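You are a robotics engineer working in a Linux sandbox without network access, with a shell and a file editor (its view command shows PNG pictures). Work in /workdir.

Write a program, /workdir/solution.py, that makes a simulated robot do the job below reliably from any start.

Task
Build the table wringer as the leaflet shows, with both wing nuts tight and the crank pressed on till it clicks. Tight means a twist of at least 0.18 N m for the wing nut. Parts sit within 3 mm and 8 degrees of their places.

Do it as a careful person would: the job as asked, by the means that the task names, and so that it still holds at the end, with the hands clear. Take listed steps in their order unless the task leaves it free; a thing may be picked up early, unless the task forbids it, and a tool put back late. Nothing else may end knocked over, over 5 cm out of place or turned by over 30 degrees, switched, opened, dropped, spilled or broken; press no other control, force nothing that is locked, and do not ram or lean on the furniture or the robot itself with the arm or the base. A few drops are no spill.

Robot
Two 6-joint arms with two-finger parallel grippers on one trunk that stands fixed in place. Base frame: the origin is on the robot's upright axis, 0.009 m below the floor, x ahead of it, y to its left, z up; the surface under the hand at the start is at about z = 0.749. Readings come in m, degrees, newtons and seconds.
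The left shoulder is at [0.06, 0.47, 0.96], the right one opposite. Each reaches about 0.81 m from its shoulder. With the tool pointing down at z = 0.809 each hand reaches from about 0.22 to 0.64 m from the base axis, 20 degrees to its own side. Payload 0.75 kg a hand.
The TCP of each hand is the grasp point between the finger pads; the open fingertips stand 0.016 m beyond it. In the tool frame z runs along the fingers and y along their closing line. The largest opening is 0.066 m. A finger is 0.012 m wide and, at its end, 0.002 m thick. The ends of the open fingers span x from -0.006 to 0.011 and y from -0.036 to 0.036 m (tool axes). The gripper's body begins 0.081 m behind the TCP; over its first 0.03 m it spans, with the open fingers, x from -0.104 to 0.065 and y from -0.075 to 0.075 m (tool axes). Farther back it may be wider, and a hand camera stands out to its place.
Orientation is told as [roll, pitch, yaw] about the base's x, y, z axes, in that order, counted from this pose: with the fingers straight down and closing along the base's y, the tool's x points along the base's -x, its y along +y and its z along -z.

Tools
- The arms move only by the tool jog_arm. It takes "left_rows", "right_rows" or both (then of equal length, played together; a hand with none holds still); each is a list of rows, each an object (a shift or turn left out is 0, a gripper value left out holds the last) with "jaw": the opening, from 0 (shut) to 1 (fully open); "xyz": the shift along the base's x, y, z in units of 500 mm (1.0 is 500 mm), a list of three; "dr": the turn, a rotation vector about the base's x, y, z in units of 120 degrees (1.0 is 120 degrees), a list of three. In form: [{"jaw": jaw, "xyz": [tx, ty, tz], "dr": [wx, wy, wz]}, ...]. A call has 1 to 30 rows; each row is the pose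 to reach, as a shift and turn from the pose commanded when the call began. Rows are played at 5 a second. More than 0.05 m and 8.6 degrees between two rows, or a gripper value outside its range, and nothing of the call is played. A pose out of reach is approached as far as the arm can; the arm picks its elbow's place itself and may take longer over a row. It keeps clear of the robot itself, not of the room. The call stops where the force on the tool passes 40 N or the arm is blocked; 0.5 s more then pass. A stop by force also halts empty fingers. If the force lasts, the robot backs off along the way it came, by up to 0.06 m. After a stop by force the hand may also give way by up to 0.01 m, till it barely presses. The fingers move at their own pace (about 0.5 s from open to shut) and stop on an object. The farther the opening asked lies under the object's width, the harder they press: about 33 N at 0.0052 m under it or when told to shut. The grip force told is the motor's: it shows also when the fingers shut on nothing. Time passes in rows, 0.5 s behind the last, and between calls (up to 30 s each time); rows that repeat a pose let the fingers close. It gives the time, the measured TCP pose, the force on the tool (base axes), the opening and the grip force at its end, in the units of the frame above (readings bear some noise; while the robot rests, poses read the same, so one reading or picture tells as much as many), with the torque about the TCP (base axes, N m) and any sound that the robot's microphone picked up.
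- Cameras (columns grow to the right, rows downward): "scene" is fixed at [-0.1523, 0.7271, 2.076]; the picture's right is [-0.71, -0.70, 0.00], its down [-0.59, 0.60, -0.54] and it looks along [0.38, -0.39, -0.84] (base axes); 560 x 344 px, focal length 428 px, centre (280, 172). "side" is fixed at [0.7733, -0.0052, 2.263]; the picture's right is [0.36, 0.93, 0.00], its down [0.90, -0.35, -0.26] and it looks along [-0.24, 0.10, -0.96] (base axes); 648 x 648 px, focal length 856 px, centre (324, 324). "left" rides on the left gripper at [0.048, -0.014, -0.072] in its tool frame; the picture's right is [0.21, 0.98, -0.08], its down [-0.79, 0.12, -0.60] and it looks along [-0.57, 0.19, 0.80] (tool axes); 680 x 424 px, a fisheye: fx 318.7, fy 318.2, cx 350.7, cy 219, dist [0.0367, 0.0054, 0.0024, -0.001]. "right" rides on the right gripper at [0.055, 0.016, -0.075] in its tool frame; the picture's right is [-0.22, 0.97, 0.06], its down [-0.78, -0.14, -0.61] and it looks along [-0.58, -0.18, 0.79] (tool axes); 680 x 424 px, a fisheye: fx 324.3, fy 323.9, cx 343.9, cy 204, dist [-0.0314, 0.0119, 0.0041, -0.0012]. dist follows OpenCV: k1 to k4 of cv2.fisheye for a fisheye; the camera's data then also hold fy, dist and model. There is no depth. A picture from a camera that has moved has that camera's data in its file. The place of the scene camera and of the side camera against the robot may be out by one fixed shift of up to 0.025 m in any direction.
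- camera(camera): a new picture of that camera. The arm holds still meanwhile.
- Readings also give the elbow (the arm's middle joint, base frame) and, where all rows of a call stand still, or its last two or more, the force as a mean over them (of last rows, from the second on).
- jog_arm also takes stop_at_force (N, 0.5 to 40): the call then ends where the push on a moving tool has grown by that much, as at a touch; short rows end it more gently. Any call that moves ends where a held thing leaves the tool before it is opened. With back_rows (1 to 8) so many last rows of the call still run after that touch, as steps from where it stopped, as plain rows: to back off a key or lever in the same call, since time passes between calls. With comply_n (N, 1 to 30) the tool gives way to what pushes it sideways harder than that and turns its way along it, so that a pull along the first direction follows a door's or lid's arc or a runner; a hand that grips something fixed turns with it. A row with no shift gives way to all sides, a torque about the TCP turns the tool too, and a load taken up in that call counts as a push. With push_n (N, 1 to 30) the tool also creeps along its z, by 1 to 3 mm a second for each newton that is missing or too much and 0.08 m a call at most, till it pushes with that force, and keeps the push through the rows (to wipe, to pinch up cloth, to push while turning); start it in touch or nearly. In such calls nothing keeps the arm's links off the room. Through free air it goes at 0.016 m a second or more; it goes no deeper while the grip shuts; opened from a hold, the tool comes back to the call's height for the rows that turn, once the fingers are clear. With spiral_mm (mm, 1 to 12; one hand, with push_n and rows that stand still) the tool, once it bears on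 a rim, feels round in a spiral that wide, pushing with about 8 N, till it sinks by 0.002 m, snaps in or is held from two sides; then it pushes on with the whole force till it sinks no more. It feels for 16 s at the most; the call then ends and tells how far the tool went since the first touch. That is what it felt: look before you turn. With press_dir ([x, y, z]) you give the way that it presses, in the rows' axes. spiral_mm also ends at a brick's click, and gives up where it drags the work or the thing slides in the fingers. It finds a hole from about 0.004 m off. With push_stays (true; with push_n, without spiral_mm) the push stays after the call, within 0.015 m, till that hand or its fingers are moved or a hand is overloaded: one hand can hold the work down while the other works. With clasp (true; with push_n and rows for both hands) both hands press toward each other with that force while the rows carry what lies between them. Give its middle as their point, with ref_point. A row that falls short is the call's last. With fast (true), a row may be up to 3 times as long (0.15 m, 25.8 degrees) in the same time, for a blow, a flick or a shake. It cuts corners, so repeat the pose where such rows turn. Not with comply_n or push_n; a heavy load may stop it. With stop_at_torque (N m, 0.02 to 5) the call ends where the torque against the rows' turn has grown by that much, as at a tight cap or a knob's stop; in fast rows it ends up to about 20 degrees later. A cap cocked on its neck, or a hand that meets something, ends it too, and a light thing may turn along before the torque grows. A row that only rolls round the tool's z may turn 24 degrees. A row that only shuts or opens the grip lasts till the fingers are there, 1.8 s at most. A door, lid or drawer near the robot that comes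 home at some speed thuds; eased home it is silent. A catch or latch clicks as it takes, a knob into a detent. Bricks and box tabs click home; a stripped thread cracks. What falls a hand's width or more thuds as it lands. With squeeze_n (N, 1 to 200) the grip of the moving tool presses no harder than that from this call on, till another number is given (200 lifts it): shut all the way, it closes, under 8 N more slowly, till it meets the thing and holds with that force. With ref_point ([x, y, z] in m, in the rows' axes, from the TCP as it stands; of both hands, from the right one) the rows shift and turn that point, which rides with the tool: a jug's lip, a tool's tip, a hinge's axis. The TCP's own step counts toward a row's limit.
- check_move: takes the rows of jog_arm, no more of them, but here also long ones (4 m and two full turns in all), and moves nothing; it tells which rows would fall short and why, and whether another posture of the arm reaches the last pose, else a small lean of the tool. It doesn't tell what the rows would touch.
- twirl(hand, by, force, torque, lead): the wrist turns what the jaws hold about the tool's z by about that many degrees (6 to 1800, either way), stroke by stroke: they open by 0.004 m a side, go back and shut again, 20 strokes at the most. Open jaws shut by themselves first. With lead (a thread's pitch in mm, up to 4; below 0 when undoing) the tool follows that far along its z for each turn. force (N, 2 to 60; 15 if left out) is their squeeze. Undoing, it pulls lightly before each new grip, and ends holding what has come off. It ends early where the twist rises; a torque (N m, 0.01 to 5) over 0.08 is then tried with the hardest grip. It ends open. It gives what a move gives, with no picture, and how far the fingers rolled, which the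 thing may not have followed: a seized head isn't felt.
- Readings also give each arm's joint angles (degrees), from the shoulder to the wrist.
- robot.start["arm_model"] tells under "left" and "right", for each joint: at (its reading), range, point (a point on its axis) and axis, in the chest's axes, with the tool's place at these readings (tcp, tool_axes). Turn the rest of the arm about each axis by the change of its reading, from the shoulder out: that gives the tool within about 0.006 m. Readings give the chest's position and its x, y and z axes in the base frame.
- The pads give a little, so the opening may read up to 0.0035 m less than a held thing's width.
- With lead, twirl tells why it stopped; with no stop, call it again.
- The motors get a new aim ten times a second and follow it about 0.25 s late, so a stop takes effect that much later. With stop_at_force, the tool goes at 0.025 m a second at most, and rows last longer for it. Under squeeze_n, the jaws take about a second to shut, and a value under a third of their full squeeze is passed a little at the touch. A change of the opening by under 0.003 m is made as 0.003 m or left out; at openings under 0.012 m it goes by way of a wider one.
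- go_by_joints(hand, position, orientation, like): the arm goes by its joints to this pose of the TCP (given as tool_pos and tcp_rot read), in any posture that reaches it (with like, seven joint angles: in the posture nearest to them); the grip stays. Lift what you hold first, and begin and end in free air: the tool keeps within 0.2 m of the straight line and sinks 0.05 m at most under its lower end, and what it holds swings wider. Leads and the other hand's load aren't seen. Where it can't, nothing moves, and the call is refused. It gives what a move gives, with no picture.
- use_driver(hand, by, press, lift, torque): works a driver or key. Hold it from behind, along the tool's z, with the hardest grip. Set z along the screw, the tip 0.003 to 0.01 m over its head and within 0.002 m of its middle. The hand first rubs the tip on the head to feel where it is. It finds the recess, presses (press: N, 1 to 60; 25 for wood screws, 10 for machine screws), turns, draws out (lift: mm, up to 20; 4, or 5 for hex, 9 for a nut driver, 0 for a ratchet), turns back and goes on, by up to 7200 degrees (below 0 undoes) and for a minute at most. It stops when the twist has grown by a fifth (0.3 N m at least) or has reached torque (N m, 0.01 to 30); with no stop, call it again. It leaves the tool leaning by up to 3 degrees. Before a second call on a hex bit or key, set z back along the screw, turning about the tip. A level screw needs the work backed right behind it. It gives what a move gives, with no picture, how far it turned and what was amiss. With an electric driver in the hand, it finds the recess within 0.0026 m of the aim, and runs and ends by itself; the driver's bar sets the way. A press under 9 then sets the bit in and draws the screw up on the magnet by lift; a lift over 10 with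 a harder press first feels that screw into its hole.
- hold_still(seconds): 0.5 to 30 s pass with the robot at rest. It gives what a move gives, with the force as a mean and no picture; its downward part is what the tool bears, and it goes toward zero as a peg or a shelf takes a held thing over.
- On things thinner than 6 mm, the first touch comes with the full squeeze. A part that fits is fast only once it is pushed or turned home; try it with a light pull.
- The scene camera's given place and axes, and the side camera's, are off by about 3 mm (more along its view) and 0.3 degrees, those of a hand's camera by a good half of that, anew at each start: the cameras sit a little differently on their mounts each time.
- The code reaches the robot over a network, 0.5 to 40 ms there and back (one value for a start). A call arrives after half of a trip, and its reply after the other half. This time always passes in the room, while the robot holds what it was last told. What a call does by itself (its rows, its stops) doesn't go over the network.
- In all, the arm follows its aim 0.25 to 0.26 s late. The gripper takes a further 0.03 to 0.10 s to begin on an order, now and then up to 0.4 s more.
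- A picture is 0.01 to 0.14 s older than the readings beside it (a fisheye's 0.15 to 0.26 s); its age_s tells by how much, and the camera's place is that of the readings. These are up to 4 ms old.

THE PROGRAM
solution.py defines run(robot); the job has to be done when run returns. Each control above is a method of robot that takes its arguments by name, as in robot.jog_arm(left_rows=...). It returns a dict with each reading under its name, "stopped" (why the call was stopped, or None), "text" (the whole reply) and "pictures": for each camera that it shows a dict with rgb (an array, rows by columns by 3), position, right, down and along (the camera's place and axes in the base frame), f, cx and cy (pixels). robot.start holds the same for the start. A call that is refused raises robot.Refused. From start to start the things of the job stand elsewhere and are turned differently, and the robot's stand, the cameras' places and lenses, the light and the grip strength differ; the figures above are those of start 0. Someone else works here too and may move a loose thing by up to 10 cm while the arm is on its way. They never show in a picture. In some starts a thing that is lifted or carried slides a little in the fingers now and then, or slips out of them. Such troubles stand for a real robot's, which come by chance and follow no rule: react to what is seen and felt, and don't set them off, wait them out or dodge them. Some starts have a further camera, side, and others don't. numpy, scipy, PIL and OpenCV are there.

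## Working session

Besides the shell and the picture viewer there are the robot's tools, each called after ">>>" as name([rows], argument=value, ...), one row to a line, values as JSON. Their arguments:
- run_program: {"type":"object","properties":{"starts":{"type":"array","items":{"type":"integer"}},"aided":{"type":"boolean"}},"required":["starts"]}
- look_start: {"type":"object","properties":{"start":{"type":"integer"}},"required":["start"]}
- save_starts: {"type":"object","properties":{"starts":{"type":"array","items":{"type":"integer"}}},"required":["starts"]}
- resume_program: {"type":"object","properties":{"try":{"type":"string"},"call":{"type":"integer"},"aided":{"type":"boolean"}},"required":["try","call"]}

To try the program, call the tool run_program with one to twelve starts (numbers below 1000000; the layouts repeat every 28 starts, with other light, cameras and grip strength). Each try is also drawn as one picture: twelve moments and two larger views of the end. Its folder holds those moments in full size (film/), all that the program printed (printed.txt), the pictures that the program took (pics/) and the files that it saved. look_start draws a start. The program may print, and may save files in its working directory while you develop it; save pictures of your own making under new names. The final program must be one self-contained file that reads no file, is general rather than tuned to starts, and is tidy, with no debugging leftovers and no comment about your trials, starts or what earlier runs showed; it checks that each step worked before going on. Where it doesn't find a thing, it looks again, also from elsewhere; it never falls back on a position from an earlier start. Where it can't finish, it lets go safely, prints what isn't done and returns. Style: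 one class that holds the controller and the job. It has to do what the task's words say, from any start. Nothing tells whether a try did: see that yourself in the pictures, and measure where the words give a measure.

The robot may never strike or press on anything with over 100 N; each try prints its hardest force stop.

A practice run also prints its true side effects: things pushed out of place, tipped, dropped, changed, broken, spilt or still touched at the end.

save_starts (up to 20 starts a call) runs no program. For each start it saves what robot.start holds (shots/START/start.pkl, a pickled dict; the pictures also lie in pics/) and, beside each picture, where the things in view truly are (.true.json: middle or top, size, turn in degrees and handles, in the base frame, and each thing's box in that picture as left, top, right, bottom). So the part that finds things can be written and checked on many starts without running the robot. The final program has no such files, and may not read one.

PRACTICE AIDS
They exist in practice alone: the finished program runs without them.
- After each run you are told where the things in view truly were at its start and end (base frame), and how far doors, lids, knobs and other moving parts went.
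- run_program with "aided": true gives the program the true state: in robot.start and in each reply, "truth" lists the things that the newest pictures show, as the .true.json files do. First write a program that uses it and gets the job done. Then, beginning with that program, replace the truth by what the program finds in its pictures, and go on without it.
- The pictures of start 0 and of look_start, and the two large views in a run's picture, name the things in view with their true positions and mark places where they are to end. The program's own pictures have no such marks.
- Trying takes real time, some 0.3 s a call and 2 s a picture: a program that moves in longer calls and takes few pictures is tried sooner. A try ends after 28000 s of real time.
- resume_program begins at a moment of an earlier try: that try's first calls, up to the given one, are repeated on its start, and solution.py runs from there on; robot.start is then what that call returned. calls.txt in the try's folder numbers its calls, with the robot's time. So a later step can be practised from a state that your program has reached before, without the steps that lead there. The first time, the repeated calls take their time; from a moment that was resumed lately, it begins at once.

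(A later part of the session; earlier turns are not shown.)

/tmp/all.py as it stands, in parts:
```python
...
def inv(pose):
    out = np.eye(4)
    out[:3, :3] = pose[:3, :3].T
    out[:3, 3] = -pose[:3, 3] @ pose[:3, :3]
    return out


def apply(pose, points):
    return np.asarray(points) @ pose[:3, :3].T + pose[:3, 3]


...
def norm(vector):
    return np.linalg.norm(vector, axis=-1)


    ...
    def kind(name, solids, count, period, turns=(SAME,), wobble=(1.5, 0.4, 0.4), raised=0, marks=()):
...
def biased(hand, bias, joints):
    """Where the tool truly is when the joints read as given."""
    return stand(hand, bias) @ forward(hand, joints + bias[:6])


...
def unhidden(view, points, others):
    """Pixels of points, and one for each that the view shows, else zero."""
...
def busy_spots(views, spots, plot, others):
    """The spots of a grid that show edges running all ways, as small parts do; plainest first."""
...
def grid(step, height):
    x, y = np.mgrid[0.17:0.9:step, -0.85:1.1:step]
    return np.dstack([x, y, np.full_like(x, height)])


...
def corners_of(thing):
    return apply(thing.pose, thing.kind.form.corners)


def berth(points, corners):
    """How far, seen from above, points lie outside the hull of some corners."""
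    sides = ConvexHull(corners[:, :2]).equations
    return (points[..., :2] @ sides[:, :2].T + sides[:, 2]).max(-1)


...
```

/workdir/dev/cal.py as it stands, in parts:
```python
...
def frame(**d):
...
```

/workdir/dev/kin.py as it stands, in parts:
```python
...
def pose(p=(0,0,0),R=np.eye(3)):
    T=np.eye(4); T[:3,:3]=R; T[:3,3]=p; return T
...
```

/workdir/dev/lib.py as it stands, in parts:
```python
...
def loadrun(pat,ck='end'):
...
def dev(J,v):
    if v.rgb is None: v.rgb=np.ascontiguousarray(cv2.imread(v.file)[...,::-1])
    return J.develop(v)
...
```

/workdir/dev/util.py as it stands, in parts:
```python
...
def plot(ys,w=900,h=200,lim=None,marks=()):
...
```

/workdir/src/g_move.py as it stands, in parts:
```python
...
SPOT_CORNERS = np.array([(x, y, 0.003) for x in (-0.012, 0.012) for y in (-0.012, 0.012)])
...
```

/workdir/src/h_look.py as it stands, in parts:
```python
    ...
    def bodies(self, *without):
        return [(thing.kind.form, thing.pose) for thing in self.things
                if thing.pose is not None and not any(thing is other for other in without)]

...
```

```bash
cd /workdir; cat src/k_fasten.py src/l_job.py src/m_run.py; cat dev/harness.py dev/xb.py dev/mk
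```

```text
    # ------------------------------------------------------------ nuts and crank

    def turn(self, arm, nut, grip, *angles, free=False):
        """Rolls the tool clockwise about a nut's axis; gives the twist that it then exerts."""
        self.line(arm, *nut @ rz(-np.array(angles, float)) @ grip, pace=0.07, free=free)
        return -read_tool(self.reply, arm.name)[:3, 2] @ self.reply[arm.name + "_moment"]

    def check_wings(self, arm, misses):
        """Makes sure that a nut is held upright, and by the very tips of its wings."""
        if arm.hold[2, 2] > -np.cos(np.radians(13)) or arm.grip.width - arm.width > (2.8 + misses / 3) * MM:
            raise Setback("it sits askew in the fingers")

    def feel_for_stud(self, arm, base, seat, entry):
        """Sets a nut down here and there round its stud; gives the pose that it is pressed towards.

        That is where it has sunk on, or else where it got deepest.
        """
        drift, tried = np.zeros(2), []
        for aside in (0, 0), (0, 0), *ring(1.4, 6), None:
            aim = min(tried, key=lambda one: one[0])[1] if aside is None else shift(*aside - drift) @ seat
            off = self.lower(arm, base, aim, entry + 0.003, entry - 0.008, pace=0.004)
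            if off[2] < 0.0045:
                break
            drift, tried = drift + (off[:2] - drift) / (len(tried) + 1.5), [*tried, (off[2], aim)]
        return base @ shift(z=entry - 0.008) @ aim

    def start_nut(self, arm, seat):
        """Turns a nut, held by the tips of its wings, onto its stud until it bears a pull."""
        lined_up, entry, _ = np.array(STAGES["wing nut"]) * self.scale * MM
        misses = sum(nut.failures for nut in self.named("wing nut") if not nut.seated) - 1
        self.check_wings(arm, misses)
        seats = seat @ rz(np.arange(0, 360, 5))
        seat = seats[np.abs(solve(arm, self.frame.pose @ seats @ inv(arm.hold))[:, 5] + 155).argmin()]
        aim = shift(*rz(152 * misses)[:2, 0] * MM * (misses > 2)) @ seat
        self.travel(arm, self.frame.pose @ shift(z=lined_up + 0.012) @ aim @ inv(arm.hold))
        base, grip = self.line_up(arm, shift(z=lined_up) @ aim), inv(arm.hold)
        self.check_wings(arm, misses)
        angles = np.arange(0, 311, 10)
        free = leeway(solve(arm, base @ shift(z=entry + 0.004) @ aim @ rz(-angles) @ grip)) > -3
        most = angles[np.cumprod(free) > 0].max(initial=0)
        if most < 240:
            raise Setback("the wrist cannot turn it far enough")
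        self.turn(arm, self.feel_for_stud(arm, base, aim, entry), grip, most / 3, most * 2 / 3, most)
        resting = arm.tool
        self.line(arm, shift(z=0.01) @ resting, pace=0.006, free=False)
        base = self.see_frame(self.check_load(arm))
        off = gap(arm.load.pose, base @ seat)
        self.trace("pulltest %.1f" % (gap(arm.tool, resting)[2] * 1e3), None, arm.load, misfit("wing nut", inv(base) @ arm.load.pose, shift(z=entry) @ seat))
        if off[2] > entry + 0.001 or norm(off[:2]) > 0.0045:
            raise Setback("its thread does not catch")
        self.line(arm, resting, pace=0.006, free=False)
        self.leave_at(arm, shift(z=THREAD) @ self.frame.pose @ seat)

    def tighten(self, nut):
        """Runs a nut down by its boss; where that slips, the fingers' edges drive its wings."""
        arm, opening = self.arms["left"], nut.kind.grips[0].opening
        seat, grip = seat_of("wing nut", nut.end, self.scale), shift(z=0.0095) @ DOWN @ inv(TIP)
        height = max(gap(nut.pose, self.frame.pose @ seat)[2], 0)
        seat = seat @ rz(solve(arm, self.frame.pose @ seat @ grip)[5])   # its angles are the wrist's
        self.travel(arm, shift(z=height + 0.03) @ self.frame.pose @ seat @ grip, opening)
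        view = self.look(arm)
        seat = self.see_frame(view) @ seat
        seat = level(seat, seat[2, 3])
        found = max((track(view, expect(nut.kind.form, seat @ shift(z=height) @ rz(yaw), (1, 1, 2, 0.3, 0.3, 8)),
                           self.bodies(nut), 300) for yaw in range(0, 180, 20)), key=lambda f: f.score)
        self.trace("nut", view, nut, found)
        if found.score < 0.2:
            self.lose(nut)
            raise Setback("it is not on its stud")
        roll, twist = wrap(heading(seat[:3, 0]) - heading(found.pose[:3, 0]) + 150, 180) - 60, 0
        self.turn(arm, seat @ shift(z=height + 0.03), grip, roll, free=True)
        for _ in range(22):
            axis = seat @ shift(z=height)
            self.turn(arm, axis, grip, (arm.joints[5] + roll) / 2, roll, free=True)
            self.settle(arm, axis @ rz(-roll) @ grip, 2, 1)
            self.set_jaws(arm, 0)
            self.trace("boss w%.1f" % (arm.width * 1e3), None, nut, gap(arm.tool, seat @ rz(-roll) @ grip))
            if not 0.008 <= arm.width < 0.02:
                raise Setback("the fingers missed its boss")
            twist = 0
            while twist < TIGHT and roll < (60 if twist < SNUG else 152):
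                roll += 45 if twist < SNUG else 8
                twist = max(twist, self.turn(arm, axis, grip, roll))
                self.trace("twist %.2f" % twist, None, nut, gap(arm.tool, axis @ rz(-roll) @ grip))
            self.set_jaws(arm, opening)
            nut.pose = axis @ rz(90 - roll + 38 * (twist >= TIGHT))
            if twist >= TIGHT:
                break
            roll -= 180 if twist < SNUG else 195
            height = max(height - PITCH / 2, 0)
        self.withdraw(arm, back=0.04)
        if twist < TIGHT:
            raise Setback("it does not get tight")
        return True

    def feel_for_shaft(self, arm, base, seat):
        """Rubs the hub lightly across the shaft's end, this way and that, until it has slid on."""
        def place():
            return gap(inv(base) @ arm.tool @ arm.hold, seat)[:3]

        centre, offset, drag, idle = np.zeros(2), np.zeros(2), 1.0, 0
        for way in rz(152 * np.arange(45))[:, :2, 0]:
            before, reach = place(), min(0.5 + 0.7 * idle, 3 + 0.1 * idle) * MM
            self.trace("feel %.1f d%.1f" % (reach * 1e3, drag), None, arm.load, gap(inv(base) @ arm.tool @ arm.hold, seat))
            pose = base @ shift(before[0], *(centre + offset + reach * way)) @ seat @ inv(arm.hold)
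            force = [-2.5 - 0.12 * idle - 1.5 * (before[0] < 15 * MM), *(min(drag, idle / 2) * way)]
            if idle > np.interp(before[0] / MM, [3, 7, 9], [-1, 3, 20]) or self.push(arm, pose, base[:3, :3] @ force, 6):
                break
            lag, idle = centre + reach * way - place()[1:], idle + 1
            offset, drag = offset + 0.15 * lag, np.clip(drag + 0.15 * lag @ way / MM, 0, 2.5)
            if before[0] - place()[0] > MM and place()[0] < 20 * MM * self.scale:
                centre, offset, idle = centre + min(0.1 + 0.2 * idle, 0.7) * (place()[1:] - centre), offset / 2, 0
        return place()[0] < 8 * MM

    def slip_crank_on(self, arm, seat):
        """Slides the crank's hub onto the shaft, up to its catch."""
        self.snapped, base = False, self.frame.pose
        lined_up, entry, _ = np.array(STAGES["crank"]) * self.scale * MM
        self.travel(arm, base @ shift(lined_up, 0, 0.015) @ seat @ inv(arm.hold))
        for _ in range(3):
            for ahead in (22, 16, 12, 8, 4, 0):   # small steps, from which the joints' sag is learnt
                self.line(arm, base @ shift(entry + ahead * MM) @ seat @ inv(arm.hold), pace=0.006, free=ahead > 0)
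                if ahead in (22, 12):
                    base = self.see_frame(self.check_load(arm), 2, 0.5)
            if self.feel_for_shaft(arm, base, seat) and self.check_load(arm) and self.feel_for_shaft(arm, base, seat):
                depth = gap(inv(base) @ arm.tool @ arm.hold, seat)[0]
                self.ease_off_crank(arm, -base[:3, 0])
                self.expect_rollers(min(depth - 2 * MM, 0))
                return self.leave_at(arm, self.frame.pose @ shift(depth) @ seat_of("crank", 1, self.scale))
            self.line(arm, shift(*base[:3, 0] * 0.03) @ arm.tool, pace=0.008)
        raise Setback("it does not go on")

    def ease_off_crank(self, arm, inward):
        """Lets go with a finger braking the hub, so that the handle sinks without shaking it off."""
        resting, width, side = arm.tool, arm.width, np.copysign(1, -arm.tool[2, 1])
        self.set_jaws(arm, 0, 4)
        for room in (0.002, 0.004, 0.006):
            self.push(arm, resting @ shift(y=side * room), 7 * side * resting[:3, 1] + inward)
            self.set_jaws(arm, width + 2 * room)
            self.trace("feel open", None, arm.load, gap(arm.tool, resting))
        self.push(arm, resting, inward, 50)
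        self.trace("feel eased", None, arm.load, gap(arm.tool, resting))

    def press_crank(self, crank):
        """Sees to it that the crank has clicked home."""
        if not self.snapped:
            error, hub = self.seat_error(crank), HUB_END * self.scale * MM
            start, goal = hub + error[0], (125 * self.scale + 61) * MM
            if start > goal + MM:
                self.prod(1, start, goal, AXIS, droop=0.022 * max(error[4], 0))
            self.clamp_crank()
        if not self.snapped:   # pushed to their stop, the rollers leave it no room to click
            self.persist(self.centre_rollers, tries=2)
        if not self.snapped:
            raise Setback("it does not click home")
        return True

    def clamp_crank(self):
        """Squeezes the crank's hub towards the cheek, with the inner finger holding the shaft."""
        arm, paths = self.arms["left"], clamp_paths(self.scale)
        easiest = effort(arm, self.frame.pose @ paths, OPEN, self.surroundings(), 0).max(1).argmin()
        side, path = SIDES[easiest], paths[easiest]
        self.travel(arm, self.frame.pose @ path[0], OPEN)
        base = self.see_frame(self.look(arm))
        for tool in base @ path[1:4]:
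            self.line(arm, tool, pace=0.005)
        for tool, lean in zip(base @ path[4:], (0, 2.5, 2)):   # it feels its way along the cheek
            astride = not self.push(arm, tool, lean * base[:3, 0], 6) and norm(gap(arm.tool, tool)[:2]) < 0.007
            self.trace("clamp at", None, self.frame, gap(inv(base) @ arm.tool, inv(base) @ tool))
            if not astride:
                break
        else:
            self.push(arm, base @ path[-1], base[:3, :3] @ [0, 6 * side, -24])
            self.set_jaws(arm, 0)
            self.trace("clamp shut %.1f" % (arm.width * 1e3), None, self.frame, gap(inv(base) @ arm.tool, path[-1]))
            if not self.snapped:   # let go at once, the catch would throw the crank off
                self.set_jaws(arm, 0, 2)
            self.set_jaws(arm, OPEN)
            self.push(arm, tool, base[:3, 0])
            self.expect_rollers(-5 * MM)
        self.push(arm, base @ path[5], base[:3, 0] * astride, 6)
        self.line(arm, *base @ path[[3, 0]], pace=0.01)
        if not astride:
            raise Setback("the fingers do not get astride its hub")

    def expect_rollers(self, offset):
        """Notes how far along the rollers have slid together, and with them a crank that is on."""
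        for thing in self.things:
            name = thing.kind.name
            if name in ("cream roller", "grey roller", "crank") and thing.placed:
                thing.pose = self.frame.pose @ shift(offset) @ seat_of(name, 1, self.scale)

    def centre_rollers(self):
        """Pushes the worse of the rollers back by its shaft's end; tells whether both then sit.

        For each end it learns how much farther than meant the fingers push it.
        """
        rollers, meant = [self.named(name)[0] for name in ("cream roller", "grey roller")], None
        for allowed in np.linspace(1.4, 2.2, 5) * MM:
            offs = [self.seat_error(roller)[0] for roller in rollers]
            if meant:
                end, upper, short = meant
                self.overshoots[end, upper] += np.clip(0.8 * (short - end * offs[upper]), -MM, 2 * MM)
            upper = np.abs(offs).argmax()
            if abs(offs[upper]) < (2.2 * MM if abs(np.mean(offs)) < 0.6 * MM else allowed):
                return True
            end, x = int(np.sign(offs[upper])), 156 if upper or offs[0] < 0 else HUB_END
            short = min(0.45 * np.ptp(offs), 1.5 * MM)   # it draws the other one along
            meant, early = (end, upper, short), np.clip(self.overshoots[end, upper], -2 * MM, 4 * MM)
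            self.prod(end, *x * self.scale * MM + early + np.array([abs(offs[upper]), short]), AXIS + 40 * upper)
            self.expect_rollers(0.2 * np.mean(offs))
        return False

    def prod(self, end, start, goal, height, droop=0.0):
        """Pushes what stands out at an end of the wringer from one x to another, by the fingertips."""
        arm, way = self.arms["left"], np.array([-end, 0, 0])
        tools = rz(90 - 90 * end) @ shift(goal, 0, height * self.scale * MM) @ PRODS
        ahead = shift(end * (start - goal), 0, -droop)
        ends = self.frame.pose @ np.array([SAME, shift(*-way * 0.016) @ ahead])[:, None] @ tools
        ground = self.surroundings(*self.named("crank") * int(height > 100))
        costs = effort(arm, ends, 0, ground, 0).max(0) - 3 * tools[:, :3, 2] @ way
        if np.isinf(costs.min()):
            raise Setback("no finger can reach its end")
        tool = tools[costs.argmin()]
        self.travel(arm, ends[1, costs.argmin()] @ shift(z=-0.06), OPEN)
        base = self.see_frame(self.look(arm), 2, 0.5)
        self.set_jaws(arm, 0)
        for back in (0.016, 0.01, 0.006, 0.003, 0):
            self.line(arm, base @ ahead @ shift(*-way * back) @ tool, pace=0.006, free=back > 0.004)
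        self.shove(arm, base @ tool, base[:3, :3] @ way, 24)
        self.trace("prod %.1f" % ((start - goal) * 1e3), None, self.frame, gap(inv(base) @ arm.tool, tool))
        clear = base @ ahead @ shift(*-way * 0.008) @ tool
        self.line(arm, clear, clear @ shift(z=-0.06), pace=0.012)

    # ------------------------------------------------------------ the job

    def persist(self, step, *args, tries=20):
        """Repeats a step until it tells that it is done, getting over setbacks on the way."""
        why = "it takes too many attempts"
        for _ in range(tries):
            try:
                if self.frame_astray:
                    self.find_frame_again()
                if step(*args):
                    return
            except (Setback, self.robot.Refused) as setback:
                why = str(setback)
                self.trace("setback", None, None, why)
                self.recover()
        raise Setback(why)

    def clear_away(self, thing):
        if thing.pose is None:
            self.search_again(thing)
        leg = self.next_leg(thing)
        if leg.stop is None or norm((leg.stop - thing.pose)[:3, 3]) > 0.012:
            self.advance(thing, leg)
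        return leg.lifts

    def draw_frame_near(self):
        """Slides the frame towards where the left hand can work on it upright, clearing its way."""
        pulls = self.next_pulls()[1]
        self.swept = [self.frame.pose, *(pose for pull in pulls for pose in pull.poses)]
        for thing in self.in_the_way():
            with suppress(Setback):
                self.persist(self.clear_away, thing, tries=4)
        self.swept = []
        if pulls:
            self.pull_frame(pulls[0])
            self.trace("pulled", None, self.frame, gap(self.frame.pose, pulls[0].poses[-1]))
        return not pulls

    def check_seat(self, thing):
        error = self.seat_error(thing)
        for _ in range(4):
            if "roller" in thing.kind.name and abs(error[0]) > 1.3 * MM and error[2] < 3 * MM:
                self.slide_roller(thing, -error[0])
                error = self.seat_error(thing)
        if thing.kind.name == "cream roller" and not self.tell_ends(thing, [], 0.2):
            return False
        return sits(thing.kind, error / np.interp(thing.failures, [3, 8], [1, 1.5]))

    def fit_part(self, name, end):
        """Takes a part one step on; tells whether it is then fast in its place."""
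        thing = min((thing for thing in self.named(name) if not thing.seated),
                    key=lambda thing: (not thing.placed, thing.failures // 2))
        thing.end, thing.failures = end, thing.failures + 1
        if thing.pose is None:
            self.search_again(thing)
        if not thing.placed:
            self.advance(thing, self.next_leg(thing))
        if thing.placed:
            finish = {"wing nut": self.tighten, "crank": self.press_crank}.get(name, self.check_seat)
            thing.placed = thing.seated = finish(thing)
            if not thing.seated:
                raise Setback("it does not sit right")
        thing.failures -= 1
        return thing.seated

    def build(self):
        steps = [("finding the parts", self.map_table), ("placing the frame", self.draw_frame_near),
                 ("measuring the frame", self.study_frame)]
        kinds = make_kinds(1.0)
        steps += [(name, self.fit_part, name, end) for name in STAGES for end in SIDES[:kinds[name].count]]
        steps.append(("centring the rollers", self.centre_rollers))
        try:
            while steps:
                self.trace("step", None, None, steps[0])
                self.persist(*steps[0][1:])
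                steps.pop(0)
            print("The wringer is built.")
        except Setback as setback:
            print(f"Stopped at {steps[0][0]}: {setback}. Not done:", ", ".join(step[0] for step in steps))
        with suppress(Setback):
            self.persist(self.park, tries=3)

    def park(self):
        self.take_turn(None)
        return True


def run(robot):
    WringerJob(robot).build()

import sys,pickle,traceback,os,copy
np.set_printoptions(suppress=True,linewidth=220,precision=1)
class Spy:
    def __init__(s,r): s.r=r; s.n=0; s.start=r.start; s.Refused=r.Refused; s.truth={}; s.last=r.start; s.seen=[]; s.t=r.start.get('time_s',0); s.keep(r.start)
    def keep(s,o):
        if o.get('truth'): s.now=o['truth']; s.seen.append((s.n,o['truth']))
    def __getattr__(s,name):
        f=getattr(s.r,name)
        def g(**k):
            if s.n>globals().get("CAP",1900): raise RuntimeError("cap")
            s.n+=1; o=f(**k); s.keep(o); s.last=o; s.t=o.get('time_s',s.t)
            if o.get('stopped'): log('  STOP',name,o['stopped'])
            for l in o.get('text','').split('\n'):
                if any(w in l for w in('sound','hear','click','thud','crack','microph')) or (name=='twirl' or 'push_n' in k) and not l.startswith(('left_','right_','chest','time')): log('  TEXT',l)
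            return o
        return g
def log(*a): print('%4d %4.0f'%(SPY.n,SPY.t),*a,flush=True)
def six(g): return (np.asarray(g)*[1e3,1e3,1e3,57.3,57.3,57.3]).round(1)
def state(J): return {k:v for k,v in J.__dict__.items() if k not in('robot','reply')}
def checkpoint(J,name):
    pickle.dump(state(J),open('ck_%s_%d.pkl'%(name,SPY.n),'wb')); log('== checkpoint',name,'cpu %.0f'%time.process_time())
def raw(v): return Record(hand=v.hand,lens=v.lens,joints=v.joints,rgb=v.rgb,width=v.width,n=getattr(v,'n',0))
VIEWS=[]
_snap=WringerJob.snap
def snap(J,arm):
    v=_snap(J,arm); v.n=SPY.n; r=raw(v); r.rgb=None; r.things=[(t.kind.name,t.pose) for t in J.things]; r.hold=getattr(arm,'hold',None) if arm.load else None; r.load=arm.load and arm.load.kind.name; r.bias=arm.bias; VIEWS.append(r); return v
WringerJob.snap=snap
def trace(J,what,view,thing,x):
    if what=='step': checkpoint(J,x[0].split()[0][:4]+(str(x[-1]) if len(x)>2 else '')); return
    if what=='setback': log('SETBACK',x,'['+'>'.join(f.name for f in traceback.extract_tb(sys.exc_info()[2])[-3:])+']'); return
    n=thing.kind.name[:5]
    if what=='width': return
    if what=='leg':
        T=thing.pose@x.twin@x.grip.pose; log('LEG',n,x.arm.name,'cost %.1f'%x.cost,'at',middle(thing)*1e3,'tilt %.0f'%angle(T[:3,2],[0,0,-1]),'odd' if not x.grip.width else 'seat' if x.stop is None else x.stop[:3,3]*1e3); return
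    if view is None: log(' ',what,n,six(x),true_rel(J,thing) if what=='SEAT' else crank_rel(J) if what[:4] in('feel','prod','clam') else ''); return
    a=J.arms[view.hand]; old=a.tool@a.hold if what=='load' else thing.pose; new=nearest_twin(thing.kind,x.pose,old); B=inv(a.tool@TIP)
    log(' ',what,n,'s%.0f w%.0f n%d'%(x.score*100,x.weakest*100,x.count),six(gap(B@new@inv(old)@inv(B),SAME) if what=='load' else gap(new,old)),'dw %.1f'%((a.width-a.grip.width)*1e3) if what=='load' else '')
    z=2; im=cv2.resize((255*(view.rgb[...,::-1]/255.)**.8).astype(np.uint8),None,fx=z,fy=z,interpolation=cv2.INTER_CUBIC) if getattr(view,'im',None) is None else view.im; view.im=im
    for p in edges_in(view,thing.kind.form,x.pose,J.bodies(thing),2.5).pixels: cv2.circle(im,tuple(np.round((p+.5)*z-.5).astype(int).tolist()),1,(255,255,0) if what=='frame' else (255,0,255),-1)
    cv2.imwrite('v%04d.jpg'%view.n,im,[1,80])
WringerJob.trace=trace
_follow=WringerJob.follow; MOVES=open('moves.txt','w')
def follow(J,arm,path,*a,**k):
    q=arm.joints; r=_follow(J,arm,path,*a,**k); T=biased(arm.name,arm.bias,path[-1]); B=inv(rz(path[-1][0]))
    print(SPY.n,sys._getframe(1).f_code.co_name,sys._getframe(2).f_code.co_name,len(path),'dq',path[-1]-q,'eq',arm.joints-path[-1],'err',six(gap(B@arm.tool,B@T)),'sag',arm.sag,'q',arm.joints,'lag',(arm.joints-postures(arm.name,arm.command))*10,arm.name,k.get('free',True),file=MOVES,flush=True); return r
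WringerJob.follow=follow
TN={'frame':'frame','leaflet':'leaflet','bar':'top bar','pan':'drip','grey roller':'grey top','cream roller':'cream','rest':'rest','crank':'crank','buffer':'buffer','brass block':'brass','wing nut':'nut','bearing':'bearing'}
def true_rel(J,t):
    T=[o for _,x in SPY.seen for o in x]
    if not T: return ''
    f=[o for o in T if 'frame' in o['name']][-1]; F=shift(*f['centre'][:2],f['foot_top_z'][0])@rz(heading(J.frame.pose[:3,0])); S=seat_of(t.kind.name,t.end,J.scale); c=apply(S,t.kind.form.centre)
    O=[o for o in SPY.now if TN[t.kind.name] in o['name']]
    if not O: return 'unseen'
    o=min(O,key=lambda o:norm(apply(inv(F),np.array(o['centre']))-c)); return '%s tilt %s yaw %s z %s'%((apply(inv(F),np.array(o['centre']))-c)*1e3,o['tilt'],o['yaw'],o['foot_top_z'])
def crank_rel(J):
    T=[o for _,x in SPY.seen for o in x]
    if not T: return ''
    L=lambda n:[o for o in T if n in o['name']][-1]; f=L('frame'); F=inv(shift(*f['centre'][:2],f['foot_top_z'][0])@rz(heading(J.frame.pose[:3,0]))); P=lambda n:apply(F,np.array(L(n)['centre']))*1e3; k=J.scale
    c=P('crank'); r=P('cream')[0]-12*k
    return 'T eng %.1f yz %s tilt %d cream %.1f grey %.1f'%(180*k+r-c[0]+44*k,c[1:]-[0,80.5*k],L('crank')['tilt'],r,P('grey top')[0])
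def run(robot):
    global SPY
    sys.stdout=open('out.txt','w'); SPY=Spy(robot)
    if 'RESUME' in globals():
        J=WringerJob.__new__(WringerJob); J.robot=SPY; r=robot.start if 'left_tool_pos' in robot.start else SPY.hold_still(seconds=0.5)
        C=[(f,pickle.load(open(f,'rb'))) for f in RESUME]
        f,c=min(C,key=lambda c:sum(norm(c[1]['arms'][h].joints-postures(h,read_tool(r,h))) for h in HANDS)); J.frame_astray=False; J.__dict__.update(c); J.note(r); SPY.n+=int(f[:-4].split('_')[-1]); log('resumed',f)
        if hasattr(J,'kinds'):
            J.kinds=make_kinds(J.scale)
            for t in J.things:
                if t.kind.name in STAGES or t is J.frame: t.kind=J.kinds[t.kind.name]; t.grudges=0
        if 'fixup' in globals(): fixup(J)
    else: J=WringerJob(SPY)
    try: main(J)
    except Exception: traceback.print_exc(file=sys.stdout)
    finally:
        checkpoint(J,'end'); pickle.dump((VIEWS,SPY.seen),open('views.pkl','wb')); sys.stdout.flush()
def main(J):
    J.build()
#!/bin/bash
# dev/mk tail.py : builds solution.py from src plus dev tails
cd /workdir; cat src/*.py "$@" > solution.py; python -m py_compile solution.py && python -m pyflakes solution.py 2>/dev/null | head
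```

```bash
cd /workdir; cat src/f_find.py; cat dev/q26.py
```

```text
def lying(kind, pose, millimetres, degrees):
    """A prior for a thing that lies about at a pose."""
    along = pose[:3, 0] if abs(pose[2, 0]) < 0.7 else pose[:3, 2]
    return expect(kind.form, pose, (millimetres, millimetres, *kind.wobble, degrees),
                  rz(heading(along)))


def track_along(view, kind, pose, others):
    """Tracks a large thing that lies about at a pose, but may be far off along its length."""
    finds = [track(view, lying(kind, pose, 7, 3), others, 600)]
    if finds[0].weakest < 0.6 * finds[0].score:
        finds += [track(view, lying(kind, pose @ shift(side * x * MM), 7, 3), others, 400)
                  for x in (15, 30, 45, 60) for side in SIDES]
    return max(finds, key=lambda found: merit(found) * (1 + 0.15 * (found is finds[0])))


def lie_of(kind, pose):
    return max(kind.lies, key=lambda lie: lie[2, :3] @ pose[2, :3])


def nearest_twin(kind, pose, former):
    twins = pose @ kind.twins
    return twins[(twins[:, :3, :3] * former[:3, :3]).sum((1, 2)).argmax()]


def find_large(views, kind, lie, spots, yaws, others):
    """Poses among the spots in which a large thing shows by both its paints and its edges."""
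    finds = []
    for guess in sweep(views, kind.form, lie, spots, yaws, 3):
        near = best_views(views, kind.form, guess.pose, others, 3)
        if near:
            pose = track(near[0], lying(kind, guess.pose, 10, 2.5), others).pose
            found = fit(near, lying(kind, pose, 10, 2.5), others, reaches=(10, 6, 4))
            finds.append(Record(kind=kind, pose=found.pose, score=guess.score + found.score))
    return finds


def marks_shown(view, kind, pose, others):
    """How much of a thing's marks a view shows, and could show, as it lies and end for end."""
    pose, shown = fit([view], lying(kind, pose, 4, 1), others).pose, np.zeros((2, 2))
    slides = np.mgrid[-2:3, -2:3].reshape(2, -1, 1).transpose(1, 2, 0)
    for i, turned in enumerate((pose, pose @ rz(180))):
        edge = edges_in(view, kind.marks, turned, [(kind.form, turned), *others], 1.5)
        if len(edge.pixels) > 5:
            shown[:, i] = support(view, edge, edge.pixels + slides, 1.2).sum(1).max(), len(edge.pixels)
    return shown


def mosaic(views, spots, others=()):
    """The logarithm of the colours at spots of the table's plane, and where any view shows them."""
    total = weights = 0.0
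    for view in views:
        pixels, shown = unhidden(view, spots, others)
        weight = (shown / norm(spots - view.pose[:3, 3]) ** 6)[..., None]
        total, weights = total + weight * sample(view.rgb, pixels), weights + weight
    return np.log(total / (weights + 1e-9) + 8).astype(np.float32), weights[..., 0] > 0


def find_table(views, centre, height):
    """The table's rectangle, by its straight edges round a spot near its middle."""
    step, halves = 0.005, np.array([110, 200])
    cells = np.dstack(np.mgrid[-halves[0]:halves[0] + 1, -halves[1]:halves[1] + 1])
    plan, shown = mosaic(views, np.insert(centre[:2] + cells * step, 2, height, 2))
    shown = cv2.erode(np.float32(shown & (plan[..., 1] > 3.9)), np.ones((5, 5)))
    plan = blur(plan, 1) @ np.float32([[3, 0, 0], [-3, -3, 1], [0, 3, 0]])
    best = Record(score=-1)
    for yaw in np.arange(-12, 12.1, 0.5):
        pixels = (cells @ rz(yaw)[:2, :2].T + halves)[..., ::-1]
        image, weight = sample(plan, pixels), sample(shown, pixels)[..., None]
        score, middle = 0, []
        for axis, size in enumerate(np.round(TABLE_SIZE / step).astype(int)):
            slope = np.moveaxis(np.gradient(image, axis=axis) * weight, axis, 0)[:, 60:-60]
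            lines = norm(np.median(slope, 1)) ** 0.7
            pairs = lines[size:] + lines[:-size]
            score += pairs.max()
            middle.append((pairs.argmax() + size / 2 - halves[axis]) * step)
        if score > best.score:
            best = Record(score=score, pose=shift(*centre[:2], height) @ rz(yaw) @ shift(*middle))
    return best.pose


TABLE_SIZE = np.array([0.7, 1.395])


def within(points, plot, margin=0.035):
    """Tells which points lie over the table, whose middle is at plot."""
    return (np.abs(apply(inv(plot), points)[..., :2]) < TABLE_SIZE / 2 - margin).all(-1)


def tint_within(views, plot):
    """The middling colour of the table in a camera's views."""
    spots, found = grid(0.02, plot[2, 3]), []
    spots = spots[within(spots, plot)]
    for view in views:
        pixels, shown = unhidden(view, spots[norm(spots - view.pose[:3, 3]) < 0.6], ())
        found.append(sample(colours(view.rgb), pixels)[shown > 0])
    found = np.vstack(found)
    return np.median(found[norm((found - np.median(found, 0)) * [3, 3, 1]) < 0.5], 0)


def find_clutter(views, spots, plot, others):
    """Things on the table that are not of the kit, each taken for a tall drum."""
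    plan, shown = mosaic(views, spots, others)
    shown &= within(spots, plot @ shift(0.04), -0.03)
    covered = np.uint8(shown & (plan[..., 0] < np.median(plan[shown][:, 0]) - 0.6))
    rims = cv2.findContours(covered, cv2.RETR_EXTERNAL, cv2.CHAIN_APPROX_SIMPLE)[0]
    cv2.drawContours(covered, rims, -1, 1, cv2.FILLED)
    depth, drums = cv2.distanceTransform(covered, cv2.DIST_L2, 5) * norm(spots[0, 1] - spots[0, 0]), []
    while depth.max() > 0.03:
        spot, radius = spots[np.unravel_index(depth.argmax(), depth.shape)], depth.max() + 0.005
        form = shape([lathe((0, 0, 0), 2, [(0, radius / MM), (90, radius / MM)], "black")], 1.0, 10)
        drums.append(Record(kind=Record(name="clutter", form=form, small=False, marks=None), pose=shift(*spot)))
        depth[norm(spots - spot) < radius + 0.03] = 0
    return drums


def unhidden(view, points, others):
    """Pixels of points, and one for each that the view shows, else zero."""
    back = inv(view.pose)
    seen = apply(back, points)
    pixels = project(view.lens, seen)
    shown = sample(view.clear, pixels) > 0.9
    bodies = [(form, back @ pose) for form, pose in others]
    shown[shown] = cast_all(bodies, unit(seen[shown]))[0] > norm(seen[shown])
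    return pixels, shown.astype(np.float32)


def busy_spots(views, spots, plot, others):
    """The spots of a grid that show edges running all ways, as small parts do; plainest first."""
    total, weights = 0.0, 0.02
    for view in views:
        height, width = view.clear.shape
        beams = rays(view.lens, np.dstack(np.meshgrid(np.arange(1.5, width, 4), np.arange(1.5, height, 4))))
        beams, eye = beams @ view.pose[:3, :3].T, view.pose[:3, 3]
        floor = eye + beams * (plot[2, 3] - eye[2]) / np.minimum(beams[..., 2:], -0.05)
        free = unhidden(view, floor, others)[1] * within(floor, plot, 0)
        free = cv2.erode(cv2.resize(free, (width, height)), np.ones((7, 7))) > 0.9
        image = np.log(blur(view.rgb.astype(np.float32), 1) + 20)
        gy, gx = np.gradient(image, axis=(0, 1))
        gain = free / (norm(gx) ** 2 + norm(gy) ** 2 + 0.008)
        size = 0.011 * view.lens.fx / (eye[2] - plot[2, 3] + 0.05)
        xx, yy, xy = (blur((a * b).sum(2) * gain, size) for a, b in ((gx, gx), (gy, gy), (gx, gy)))
        pixels, shown = unhidden(view, spots + [0, 0, 0.01], others)
        weight = blur(shown, 1.5) ** 2 * (0.4 / norm(spots - eye)) ** 4
        total = total + weight * sample(xx + yy - np.hypot(xx - yy, 2 * xy), pixels)
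        weights = weights + weight
    score = total / weights
    peaks = (score == cv2.dilate(score, np.ones((9, 9)))) & (score > 0.02)
    return spots[peaks][np.argsort(-score[peaks])]


def shading(form, pose, eye, beams):
    """Four layers that a shape's picture is made of: its top, itself, its shadow and the ground."""
    beams, size = beams.reshape(-1, 3) @ pose[:3, :3], beams.shape[:2]
    far, higher = (cast(form, apply(inv(pose), eye + [0, 0, up]), beams)[0].reshape(size)
                   for up in (0, 1e-4))
    top, whole = (blur(np.float32(mask), 0.8) for mask in (higher > far + 0.9e-4, far < 9))
    return np.array([top, whole, blur(whole, 3) * (1 - whole), np.ones_like(whole)])


def resemblance(view, kinds, lies, spot, others):
    """How much of what a view shows round a spot each small kind explains, in each lie and yaw."""
    size, slide, step = 38, 13, 1.7 * MM
    eye, centre, wide = view.pose[:3, 3], spot + [0, 0, 0.012], (size + 2 * slide,) * 2
    across = unit(np.cross(centre - eye, [1, 0, 0]))
    axes = np.array([across, np.cross(unit(centre - eye), across)]) * step
    beams = unit(centre + (np.dstack(np.indices(wide)) - (wide[0] - 1) / 2) @ axes - eye)
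    pixels, weight = unhidden(view, eye + beams * (spot[2] - eye[2]) / beams[..., 2:], others)
    weight = cv2.erode(weight, np.ones((3, 3)))
    patch = np.moveaxis(sample(colours(view.rgb, 1.2), pixels) * [3, 3, 1], 2, 0)
    patch -= (patch * weight).sum((1, 2), keepdims=True) / (weight.sum() + 1e-6)

    def slid(layers, images):
        sums = np.fft.irfft2(np.fft.rfft2(layers, wide).conj() * np.fft.rfft2(images * weight))
        return np.moveaxis(sums[..., :2 * slide + 1, :2 * slide + 1], (-2, -1), (0, 1))

    variance = slid(np.ones((size, size)), np.square(patch).sum(0)) + 0.004 * size ** 2
    finds = []
    for kind, lie in ((kind, lie) for kind in kinds for lie in kind.lies[:lies]):
        odds = odds_at(view, pixels, kind.form.paints[0])
        period = kind.period if abs(lie[2, 2]) > 0.99 else 360
        for yaw in range(0, period * int((weight * odds).sum() > 15), 15):
            pose = shift(*spot) @ rz(yaw) @ lie
            layers = shading(kind.form, pose, eye, beams[slide:-slide, slide:-slide])
            shared = slid(layers[:, None], patch)
            factors = np.linalg.solve(slid(layers[:, None] * layers, 1) + np.eye(4), shared)
            score = ((factors * shared).sum((2, 3)) / variance
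                     * np.sqrt(0.01 + np.abs(slid(layers[1], odds)) / layers[1].sum()))
            beam = centre + (np.array(divmod(score.argmax(), 2 * slide + 1)) - slide) @ axes - eye
            place = eye + beam * (centre[2] - eye[2]) / beam[2]
            finds.append(Record(kind=kind, lie=lie, pose=shift(*(place - centre)) @ pose, score=score.max()))
    return sorted(finds, key=lambda found: -found.score)


def scan(view, form, poses, reach=0.014):
    """Slides a shape's outline, in each of some poses, over a view; gives the best places first."""
    eye, centre = view.pose[:3, 3], apply(poses[0], form.centre)
    slide, half = (int(view.lens.fx * size / norm(centre - eye)) for size in (reach, 1.2 * form.radius))
    origin = project(view.lens, apply(inv(view.pose), centre))
    patch = origin + np.dstack(np.indices((2 * (slide + half) + 1,) * 2)) - slide - half
    shown, finds = {}, []
    for pose in poses:
        edge, total = edges_in(view, form, pose, ()), np.zeros((2 * slide + 1,) * 2, np.float32)
        ways = np.round(np.degrees(np.arctan2(*edge.normals.T[::-1])) / 20) % 18 * 20
        corners = np.clip(edge.pixels - origin + half + 0.5, 0, 2 * half).astype(int)
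        for (x, y), key in zip(corners, zip(ways, *edge.paints)):
            if key not in shown:
                point = Record(normals=rz(key[0])[None, :2, 0], paints=np.array(key[1:])[:, None])
                shown[key] = support(view, point, patch, 1.2)
            total += shown[key][x:x + len(total), y:y + len(total)]
        pixel = origin + divmod(total.argmax(), len(total)) - slide
        beam = view.pose[:3, :3] @ rays(view.lens, pixel)
        place = eye + beam * (centre[2] - eye[2]) / beam[2]
        finds.append(Record(pose=shift(*place - centre) @ pose, score=total.max() / (len(ways) + 5)))
    return sorted(finds, key=lambda found: -found.score)


def identify(view, kinds, lies, spot, others):
    """The small things that may lie near a spot of a close view, the likeliest first."""
    guesses, finds = resemblance(view, kinds, lies, spot, others), []
    if guesses and norm((middle(guesses[0]) - spot)[:2]) > 0.016:
        guesses = resemblance(view, kinds, lies, np.append(middle(guesses[0])[:2], spot[2]), others)
    for kind, lie in ((kind, lie) for kind in kinds for lie in kind.lies[:lies]):
        likely = [guess for guess in guesses if guess.lie is lie and guess.score > 0.3 * guesses[0].score]
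        if not likely:
            continue
        yaws = np.arange(0, kind.period if abs(lie[2, 2]) > 0.99 else 360, 4)
        scanned = scan(view, kind.form, likely[0].pose @ inv(lie) @ rz(yaws) @ lie)
        fits = [*(track(view, lying(kind, guess.pose, 2.5, 7), others, 375) for guess in likely[:2]),
                *(fit([view], lying(kind, guess.pose, 2, 4), others, reaches=(3, 2, 2)) for guess in scanned[:4])]
        weight = likely[0].score ** 0.5 * (1 if lie is kind.lies[0] or kind.name == "wing nut" else 0.8)
        finds += [Record(kind=kind, pose=found.pose, score=weight * (found.score + found.weakest) / 2) for found in fits]
    return sorted(finds, key=lambda found: -found.score)
from lib import *
J,V,seen=loadrun('065_start5'); p=np.array([.449,.548,.765]); k=0
for v in V:
    if 610<v.n<1000 and v.hand=='left':
        T=biased(v.hand,v.bias,v.joints)
        if norm(T[:3,3]-p)>.33: continue
        v=dev(J,v)
        if unhidden(v,p+SPOT_CORNERS,J.bodies())[1].mean()<.7: v.rgb=None; continue
        S=busy_spots([v],grid(.005,J.table+DECK),shift(z=DECK)@J.plot,J.bodies()); S=S[berth(S,corners_of(J.frame))<0]
        f=identify(v,[J.kinds['wing nut']],4,J.below(p),J.bodies())[:1]
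        print(v.n,norm(v.pose[:3,3]-p).round(2),(norm((S-p)[:,:2])*1e3).round()[:8],[round(x.score,2) for x in f]); k+=1
        if k>6: break
```

```bash
cd /workdir; grep -n "DECK\b" src/*.py | head; grep -n "def berth" -A14 src/*.py; grep -n "def corners_of" -A4 src/*.py; grep -n "def grid" -A6 src/*.py; cat src/c_parts.py | head -130
```

```text
src/g_move.py:24:DECK = 10.5 * MM    # just over the frame's base and the floor of its pan
src/h_look.py:154:        return np.append(point[:2], self.table + DECK * (berth(point, corners_of(self.frame)) < 0))
src/h_look.py:278:            places += [apply(self.frame.pose, [0.07 * x, 0.015 * y, DECK]) for x in SIDES for y in SIDES]
src/h_look.py:282:                for height in (0, DECK) if outside < 0.1 else (0,):
src/f_plan.py:31:def berth(points, corners):
src/f_plan.py-32-    """How far, seen from above, points lie outside the hull of some corners."""
src/f_plan.py-33-    sides = ConvexHull(corners[:, :2]).equations
src/f_plan.py-34-    return (points[..., :2] @ sides[:, :2].T + sides[:, 2]).max(-1)
src/f_plan.py-35-
src/f_plan.py-36-
src/f_plan.py-37-def sketch(form, count=60):
src/f_plan.py-38-    """A few points spread over a shape's edges."""
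src/f_plan.py-39-    points = np.vstack([form.corners, form.points, form.rims[:, :3] - form.rims[:, 6:7] * [0, 0, 1]
src/f_plan.py-40-                        * np.abs(form.rims[:, 3:4])])
src/f_plan.py-41-    chosen, far = [], norm(points - form.centre)
src/f_plan.py-42-    while len(chosen) < count and far.max() > 0.011:
src/f_plan.py-43-        chosen.append(points[far.argmax()])
src/f_plan.py-44-        far = np.minimum(far if len(chosen) > 1 else np.inf, norm(points - chosen[-1]))
src/f_plan.py-45-    return np.array(chosen)
src/f_plan.py:27:def corners_of(thing):
src/f_plan.py-28-    return apply(thing.pose, thing.kind.form.corners)
src/f_plan.py-29-
src/f_plan.py-30-
src/f_plan.py-31-def berth(points, corners):
src/f_plan.py:14:def grid(step, height):
src/f_plan.py-15-    x, y = np.mgrid[0.17:0.9:step, -0.85:1.1:step]
src/f_plan.py-16-    return np.dstack([x, y, np.full_like(x, height)])
src/f_plan.py-17-
src/f_plan.py-18-
src/f_plan.py-19-def ring(millimetres, count):
src/f_plan.py-20-    return millimetres * MM * rz(np.linspace(90, 450, count, endpoint=False))[:, :2, 0]

# ---------------------------------------------------------------- the kit, in millimetres

PAINTS = ["none", "table", "green", "steel", "wood", "brass", "red", "cream", "grey", "white",
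          "black", "mirror", "bore"]
SIDES = (1, -1)
CHEEK, STUD = 135.0, 21.5   # the slotted cheeks along the frame's x, their studs along its y
POST_TOP, STUD_TOP, SLOT_FLOOR, AXIS, HUB_END = 179.7, 206.0, 60.0, 81.5, 186.5
WEIGHTS = {"cream roller": 5.3, "grey roller": 5.2, "bar": 4.4, "brass block": 1.7, "crank": 0.8}   # N


def frame_solids():
    solids = [box(-155, 155, -68, 68, 0, 7, "green")]
    for end in SIDES:
        x0, x1 = end * CHEEK - 10, end * CHEEK + 10
        solids += [box(end * 101.5, end * 104.5, -49.5, 49.5, 7, 13, "green"),
                   box(-101.5, 101.5, end * 46.5, end * 49.5, 7, 13, "green"),
                   prism([(-62, 7), (62, 7), (31, 40), (-31, 40)], 0, x0, x1, "green"),
                   box(x0, x1, -6.75, 6.75, 40, SLOT_FLOOR, "green"),
                   lathe((end * CHEEK, STUD, 0), 2,
                         [(POST_TOP, 3), (STUD_TOP - 1, 3), (STUD_TOP, 2)], "steel")]
        for s in SIDES:
            post = [(s * 6.75, 40), (s * 31, 40), (s * 31, 156), (s * 13, 156), (s * 6.75, 148)]
            solids += [prism(post, 0, x0, x1, "green"),
                       box(x0, x1, s * 13, s * 31, 156, POST_TOP, "green")]
    return solids


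def pan_solids():
    def ring(x, y, c):
        half = [(x, y - c), (x - c, y), (c - x, y), (-x, y - c)]
        return half + [(-a, -b) for a, b in half]
    outer, inner = ring(100, 45, 3.5), ring(97.5, 42.5, 2.5)
    walls = [prism([outer[i - 1], outer[i], inner[i], inner[i - 1]], 2, 0, 18, "white")
             for i in range(8)]
    return [prism(inner, 2, 0, 2, "white"), *walls]


def bearing_solids():
    ears = [box(a * 11.2, a * 15.7, b * 6, b * 17, 0, 20, "wood") for a in SIDES for b in SIDES]
    return [box(-15.7, 15.7, -6, 6, 0, 15.5, "wood"), *ears]


def roller_solids(paint, reach):
    return [lathe((0, 0, 0), 0, [(-109, 20), (109, 20)], paint),
            lathe((0, 0, 0), 0, [(-156, 5), (-109, 5)], "steel"),
            lathe((0, 0, 0), 0, [(109, 5), (reach, 5)], "steel")]


def block_solids():
    flanges = [box(s * 11.2, s * 15.7, -17, 17, 0, 34.5, "brass") for s in SIDES]
    return [box(-11, 11, -6, 6, 0, 34.5, "brass"), *flanges,
            lathe((0, 0, 0), 2, [(34.5, 3), (46, 3)], "brass")]


def tube(radius, bore, height, paint):
    return [lathe((0, 0, 0), 2, [(0, radius), (height, radius)], paint),
            lathe((0, 0, 0), 2, [(-0.05, bore), (height + 0.05, bore)], "bore")]


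def bar_solids(z=0):
    solids = [box(-115, 115, -16, 16, z, z + 14, "green")]
    for end in SIDES:
        solids += [box(end * 115, end * 155, -31, 31, z, z + 14, "green"),
                   lathe((end * CHEEK, STUD, z), 2, [(13, 4.25), (14.05, 4.25)], "black")]
    return solids


def nut_solids():
    wing = np.array([(6.5, 2.6), (12, 5.1), (18.8, 16.2), (18.6, 20.5), (13.8, 21.7), (6.5, 11.9)])
    wings = [prism(wing * (s, 1), 0, -1.85, 1.85, "mirror") for s in SIDES]
    return [*tube(7.85, 3.4, 12.5, "mirror"), *wings]


def crank_solids():
    return [lathe((0, 0, 0), 2, [(0, 13), (28, 13)], "green"), box(0, 64, -8, 8, 23, 28, "green"),
            lathe((56, 0, 0), 2, [(28, 8), (48, 10.5), (68, 11), (88, 8)], "red")]


def rest_solids():
    solids = [box(-130, 130, -4.2, 4.2, 0, 3, "wood")]
    for end in SIDES:
        solids.append(box(end * 130, end * 141, -58, 58, 0, 20, "wood"))
        solids += [box(end * 130, end * 141, y - 2.5, y + 2.5, 20, 28, "wood")
                   for y in (-47.5, -25, 25, 47.5)]
    return solids


def leaflet_solids():
    return [prism([(-98, 0), (98, 0), (59, 272)], 0, -215, 215, "white")]


def finger_solids(opening, knuckles=False):
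    """The two fingers in the tool's frame; they toe in, so they hold with their tips."""
    def section(side, z, x0, x1, y0, y1):
        return [(x, side * (opening / 2 + y), z)
                for x, y in ((x0, y0), (x1, y0), (x1, y1), (x0, y1))]
    solids = [loft(section(s, 16, -2.6, 7.6, 0, 2), section(s, -30, -18.8, 16.8, 4.5, 22), "black")
              for s in SIDES]
    if knuckles:
        for s in SIDES:
            middle = section(s, -44, -25, 26, 3, 31)
            solids += [loft(section(s, -30, -19, 17, 4, 22), middle, "black"),
                       loft(middle, section(s, -80, -37, 30, 3, 38), "black")]
    return solids


TIP = shift(2.5 * MM, 0, 12 * MM)   # where the fingertips hold, in the tool's frame
DOWN = np.diag([-1.0, 1.0, -1.0, 1.0])
LEANS = (0, 15, -15, 30, -30, 42, -42)


def pinches(point, across, width, leans=LEANS, seating=45, cost=0.0, room=7):
    """Grips at a point, closing along the y of across, from either side and at several leans.

    Those that lean by no more than seating also serve to put the part into the wringer.
    """
    return [Record(point=np.array(point, float), width=width, room=room, seats=abs(lean) <= seating,
                   turn=across @ ry(lean) @ rz(side) @ DOWN, cost=cost)
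            for lean in leans for side in (0, 180)]


def sized(grips, scale):
    """Grips as tool poses in the part's axes, in metres."""
    return [Record(pose=shift(*grip.point * scale * MM) @ grip.turn @ inv(TIP), seats=grip.seats,
                   width=grip.width * scale * MM, cost=grip.cost,
                   opening=(grip.width * scale + 2 * grip.room) * MM) for grip in grips]


def grips_for(name):
```

```bash
cd /workdir/dev; cat > q27.py <<'E'
from lib import *
J,V,seen=loadrun('065_start5'); p=np.array([.449,.548,.765]); k=0
print(J.table,J.plot[2,3],J.frame.pose[:3,3],apply(inv(J.frame.pose),p),[(t.kind.name,t.placed) for t in J.things if getattr(t,'placed',0)])
for v in V:
    if 610<v.n<1000 and v.hand=='left':
        T=biased(v.hand,v.bias,v.joints)
        if norm(T[:3,3]-p)>.33: continue
        v=dev(J,v)
        if unhidden(v,p+SPOT_CORNERS,J.bodies())[1].mean()<.7: v.rgb=None; continue
        for D in (.0105,.0145,.027):
            P=J.plot.copy(); P[2,3]=J.table+D
            S=busy_spots([v],grid(.005,J.table+D),P,J.bodies()); n=len(S); S=S[berth(S,corners_of(J.frame))<0]
            print(v.n,D,n,norm(v.pose[:3,3]-p).round(2),(norm((S-p)[:,:2])*1e3).round()[:8])
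        k+=1
        if k>3: break
E
time python q27.py
```

```text
0.7492280241954405 0.742605901205755 [0.46 0.48 0.75] [-0.07  0.01  0.02] [('bar', np.True_), ('grey roller', np.True_), ('pan', np.True_), ('cream roller', np.True_), ('buffer', np.True_), ('buffer', np.True_), ('brass block', np.True_), ('brass block', np.True_), ('bearing', np.True_), ('bearing', np.True_), ('wing nut', True)]
612 0.0105 13 0.3 [  5. 211. 176. 134.]
612 0.0145 11 0.3 [  3. 166. 211.  84.]
612 0.027 13 0.3 [158.  11.  88.]
620 0.0105 12 0.29 [  7. 133.]
620 0.0145 12 0.29 [171.  13.]
620 0.027 11 0.29 [160.  31.]
622 0.0105 12 0.28 [ 13. 213. 178. 141.]
622 0.0145 12 0.28 [173. 211.  13. 169. 120.]
622 0.027 10 0.28 [164.  14.]
626 0.0105 13 0.24 [  2. 131.]
626 0.0145 13 0.24 [  7. 126.]
626 0.027 11 0.24 [ 20. 133.]
real	0m2.326s
user	0m3.951s
sys	0m0.152s
```

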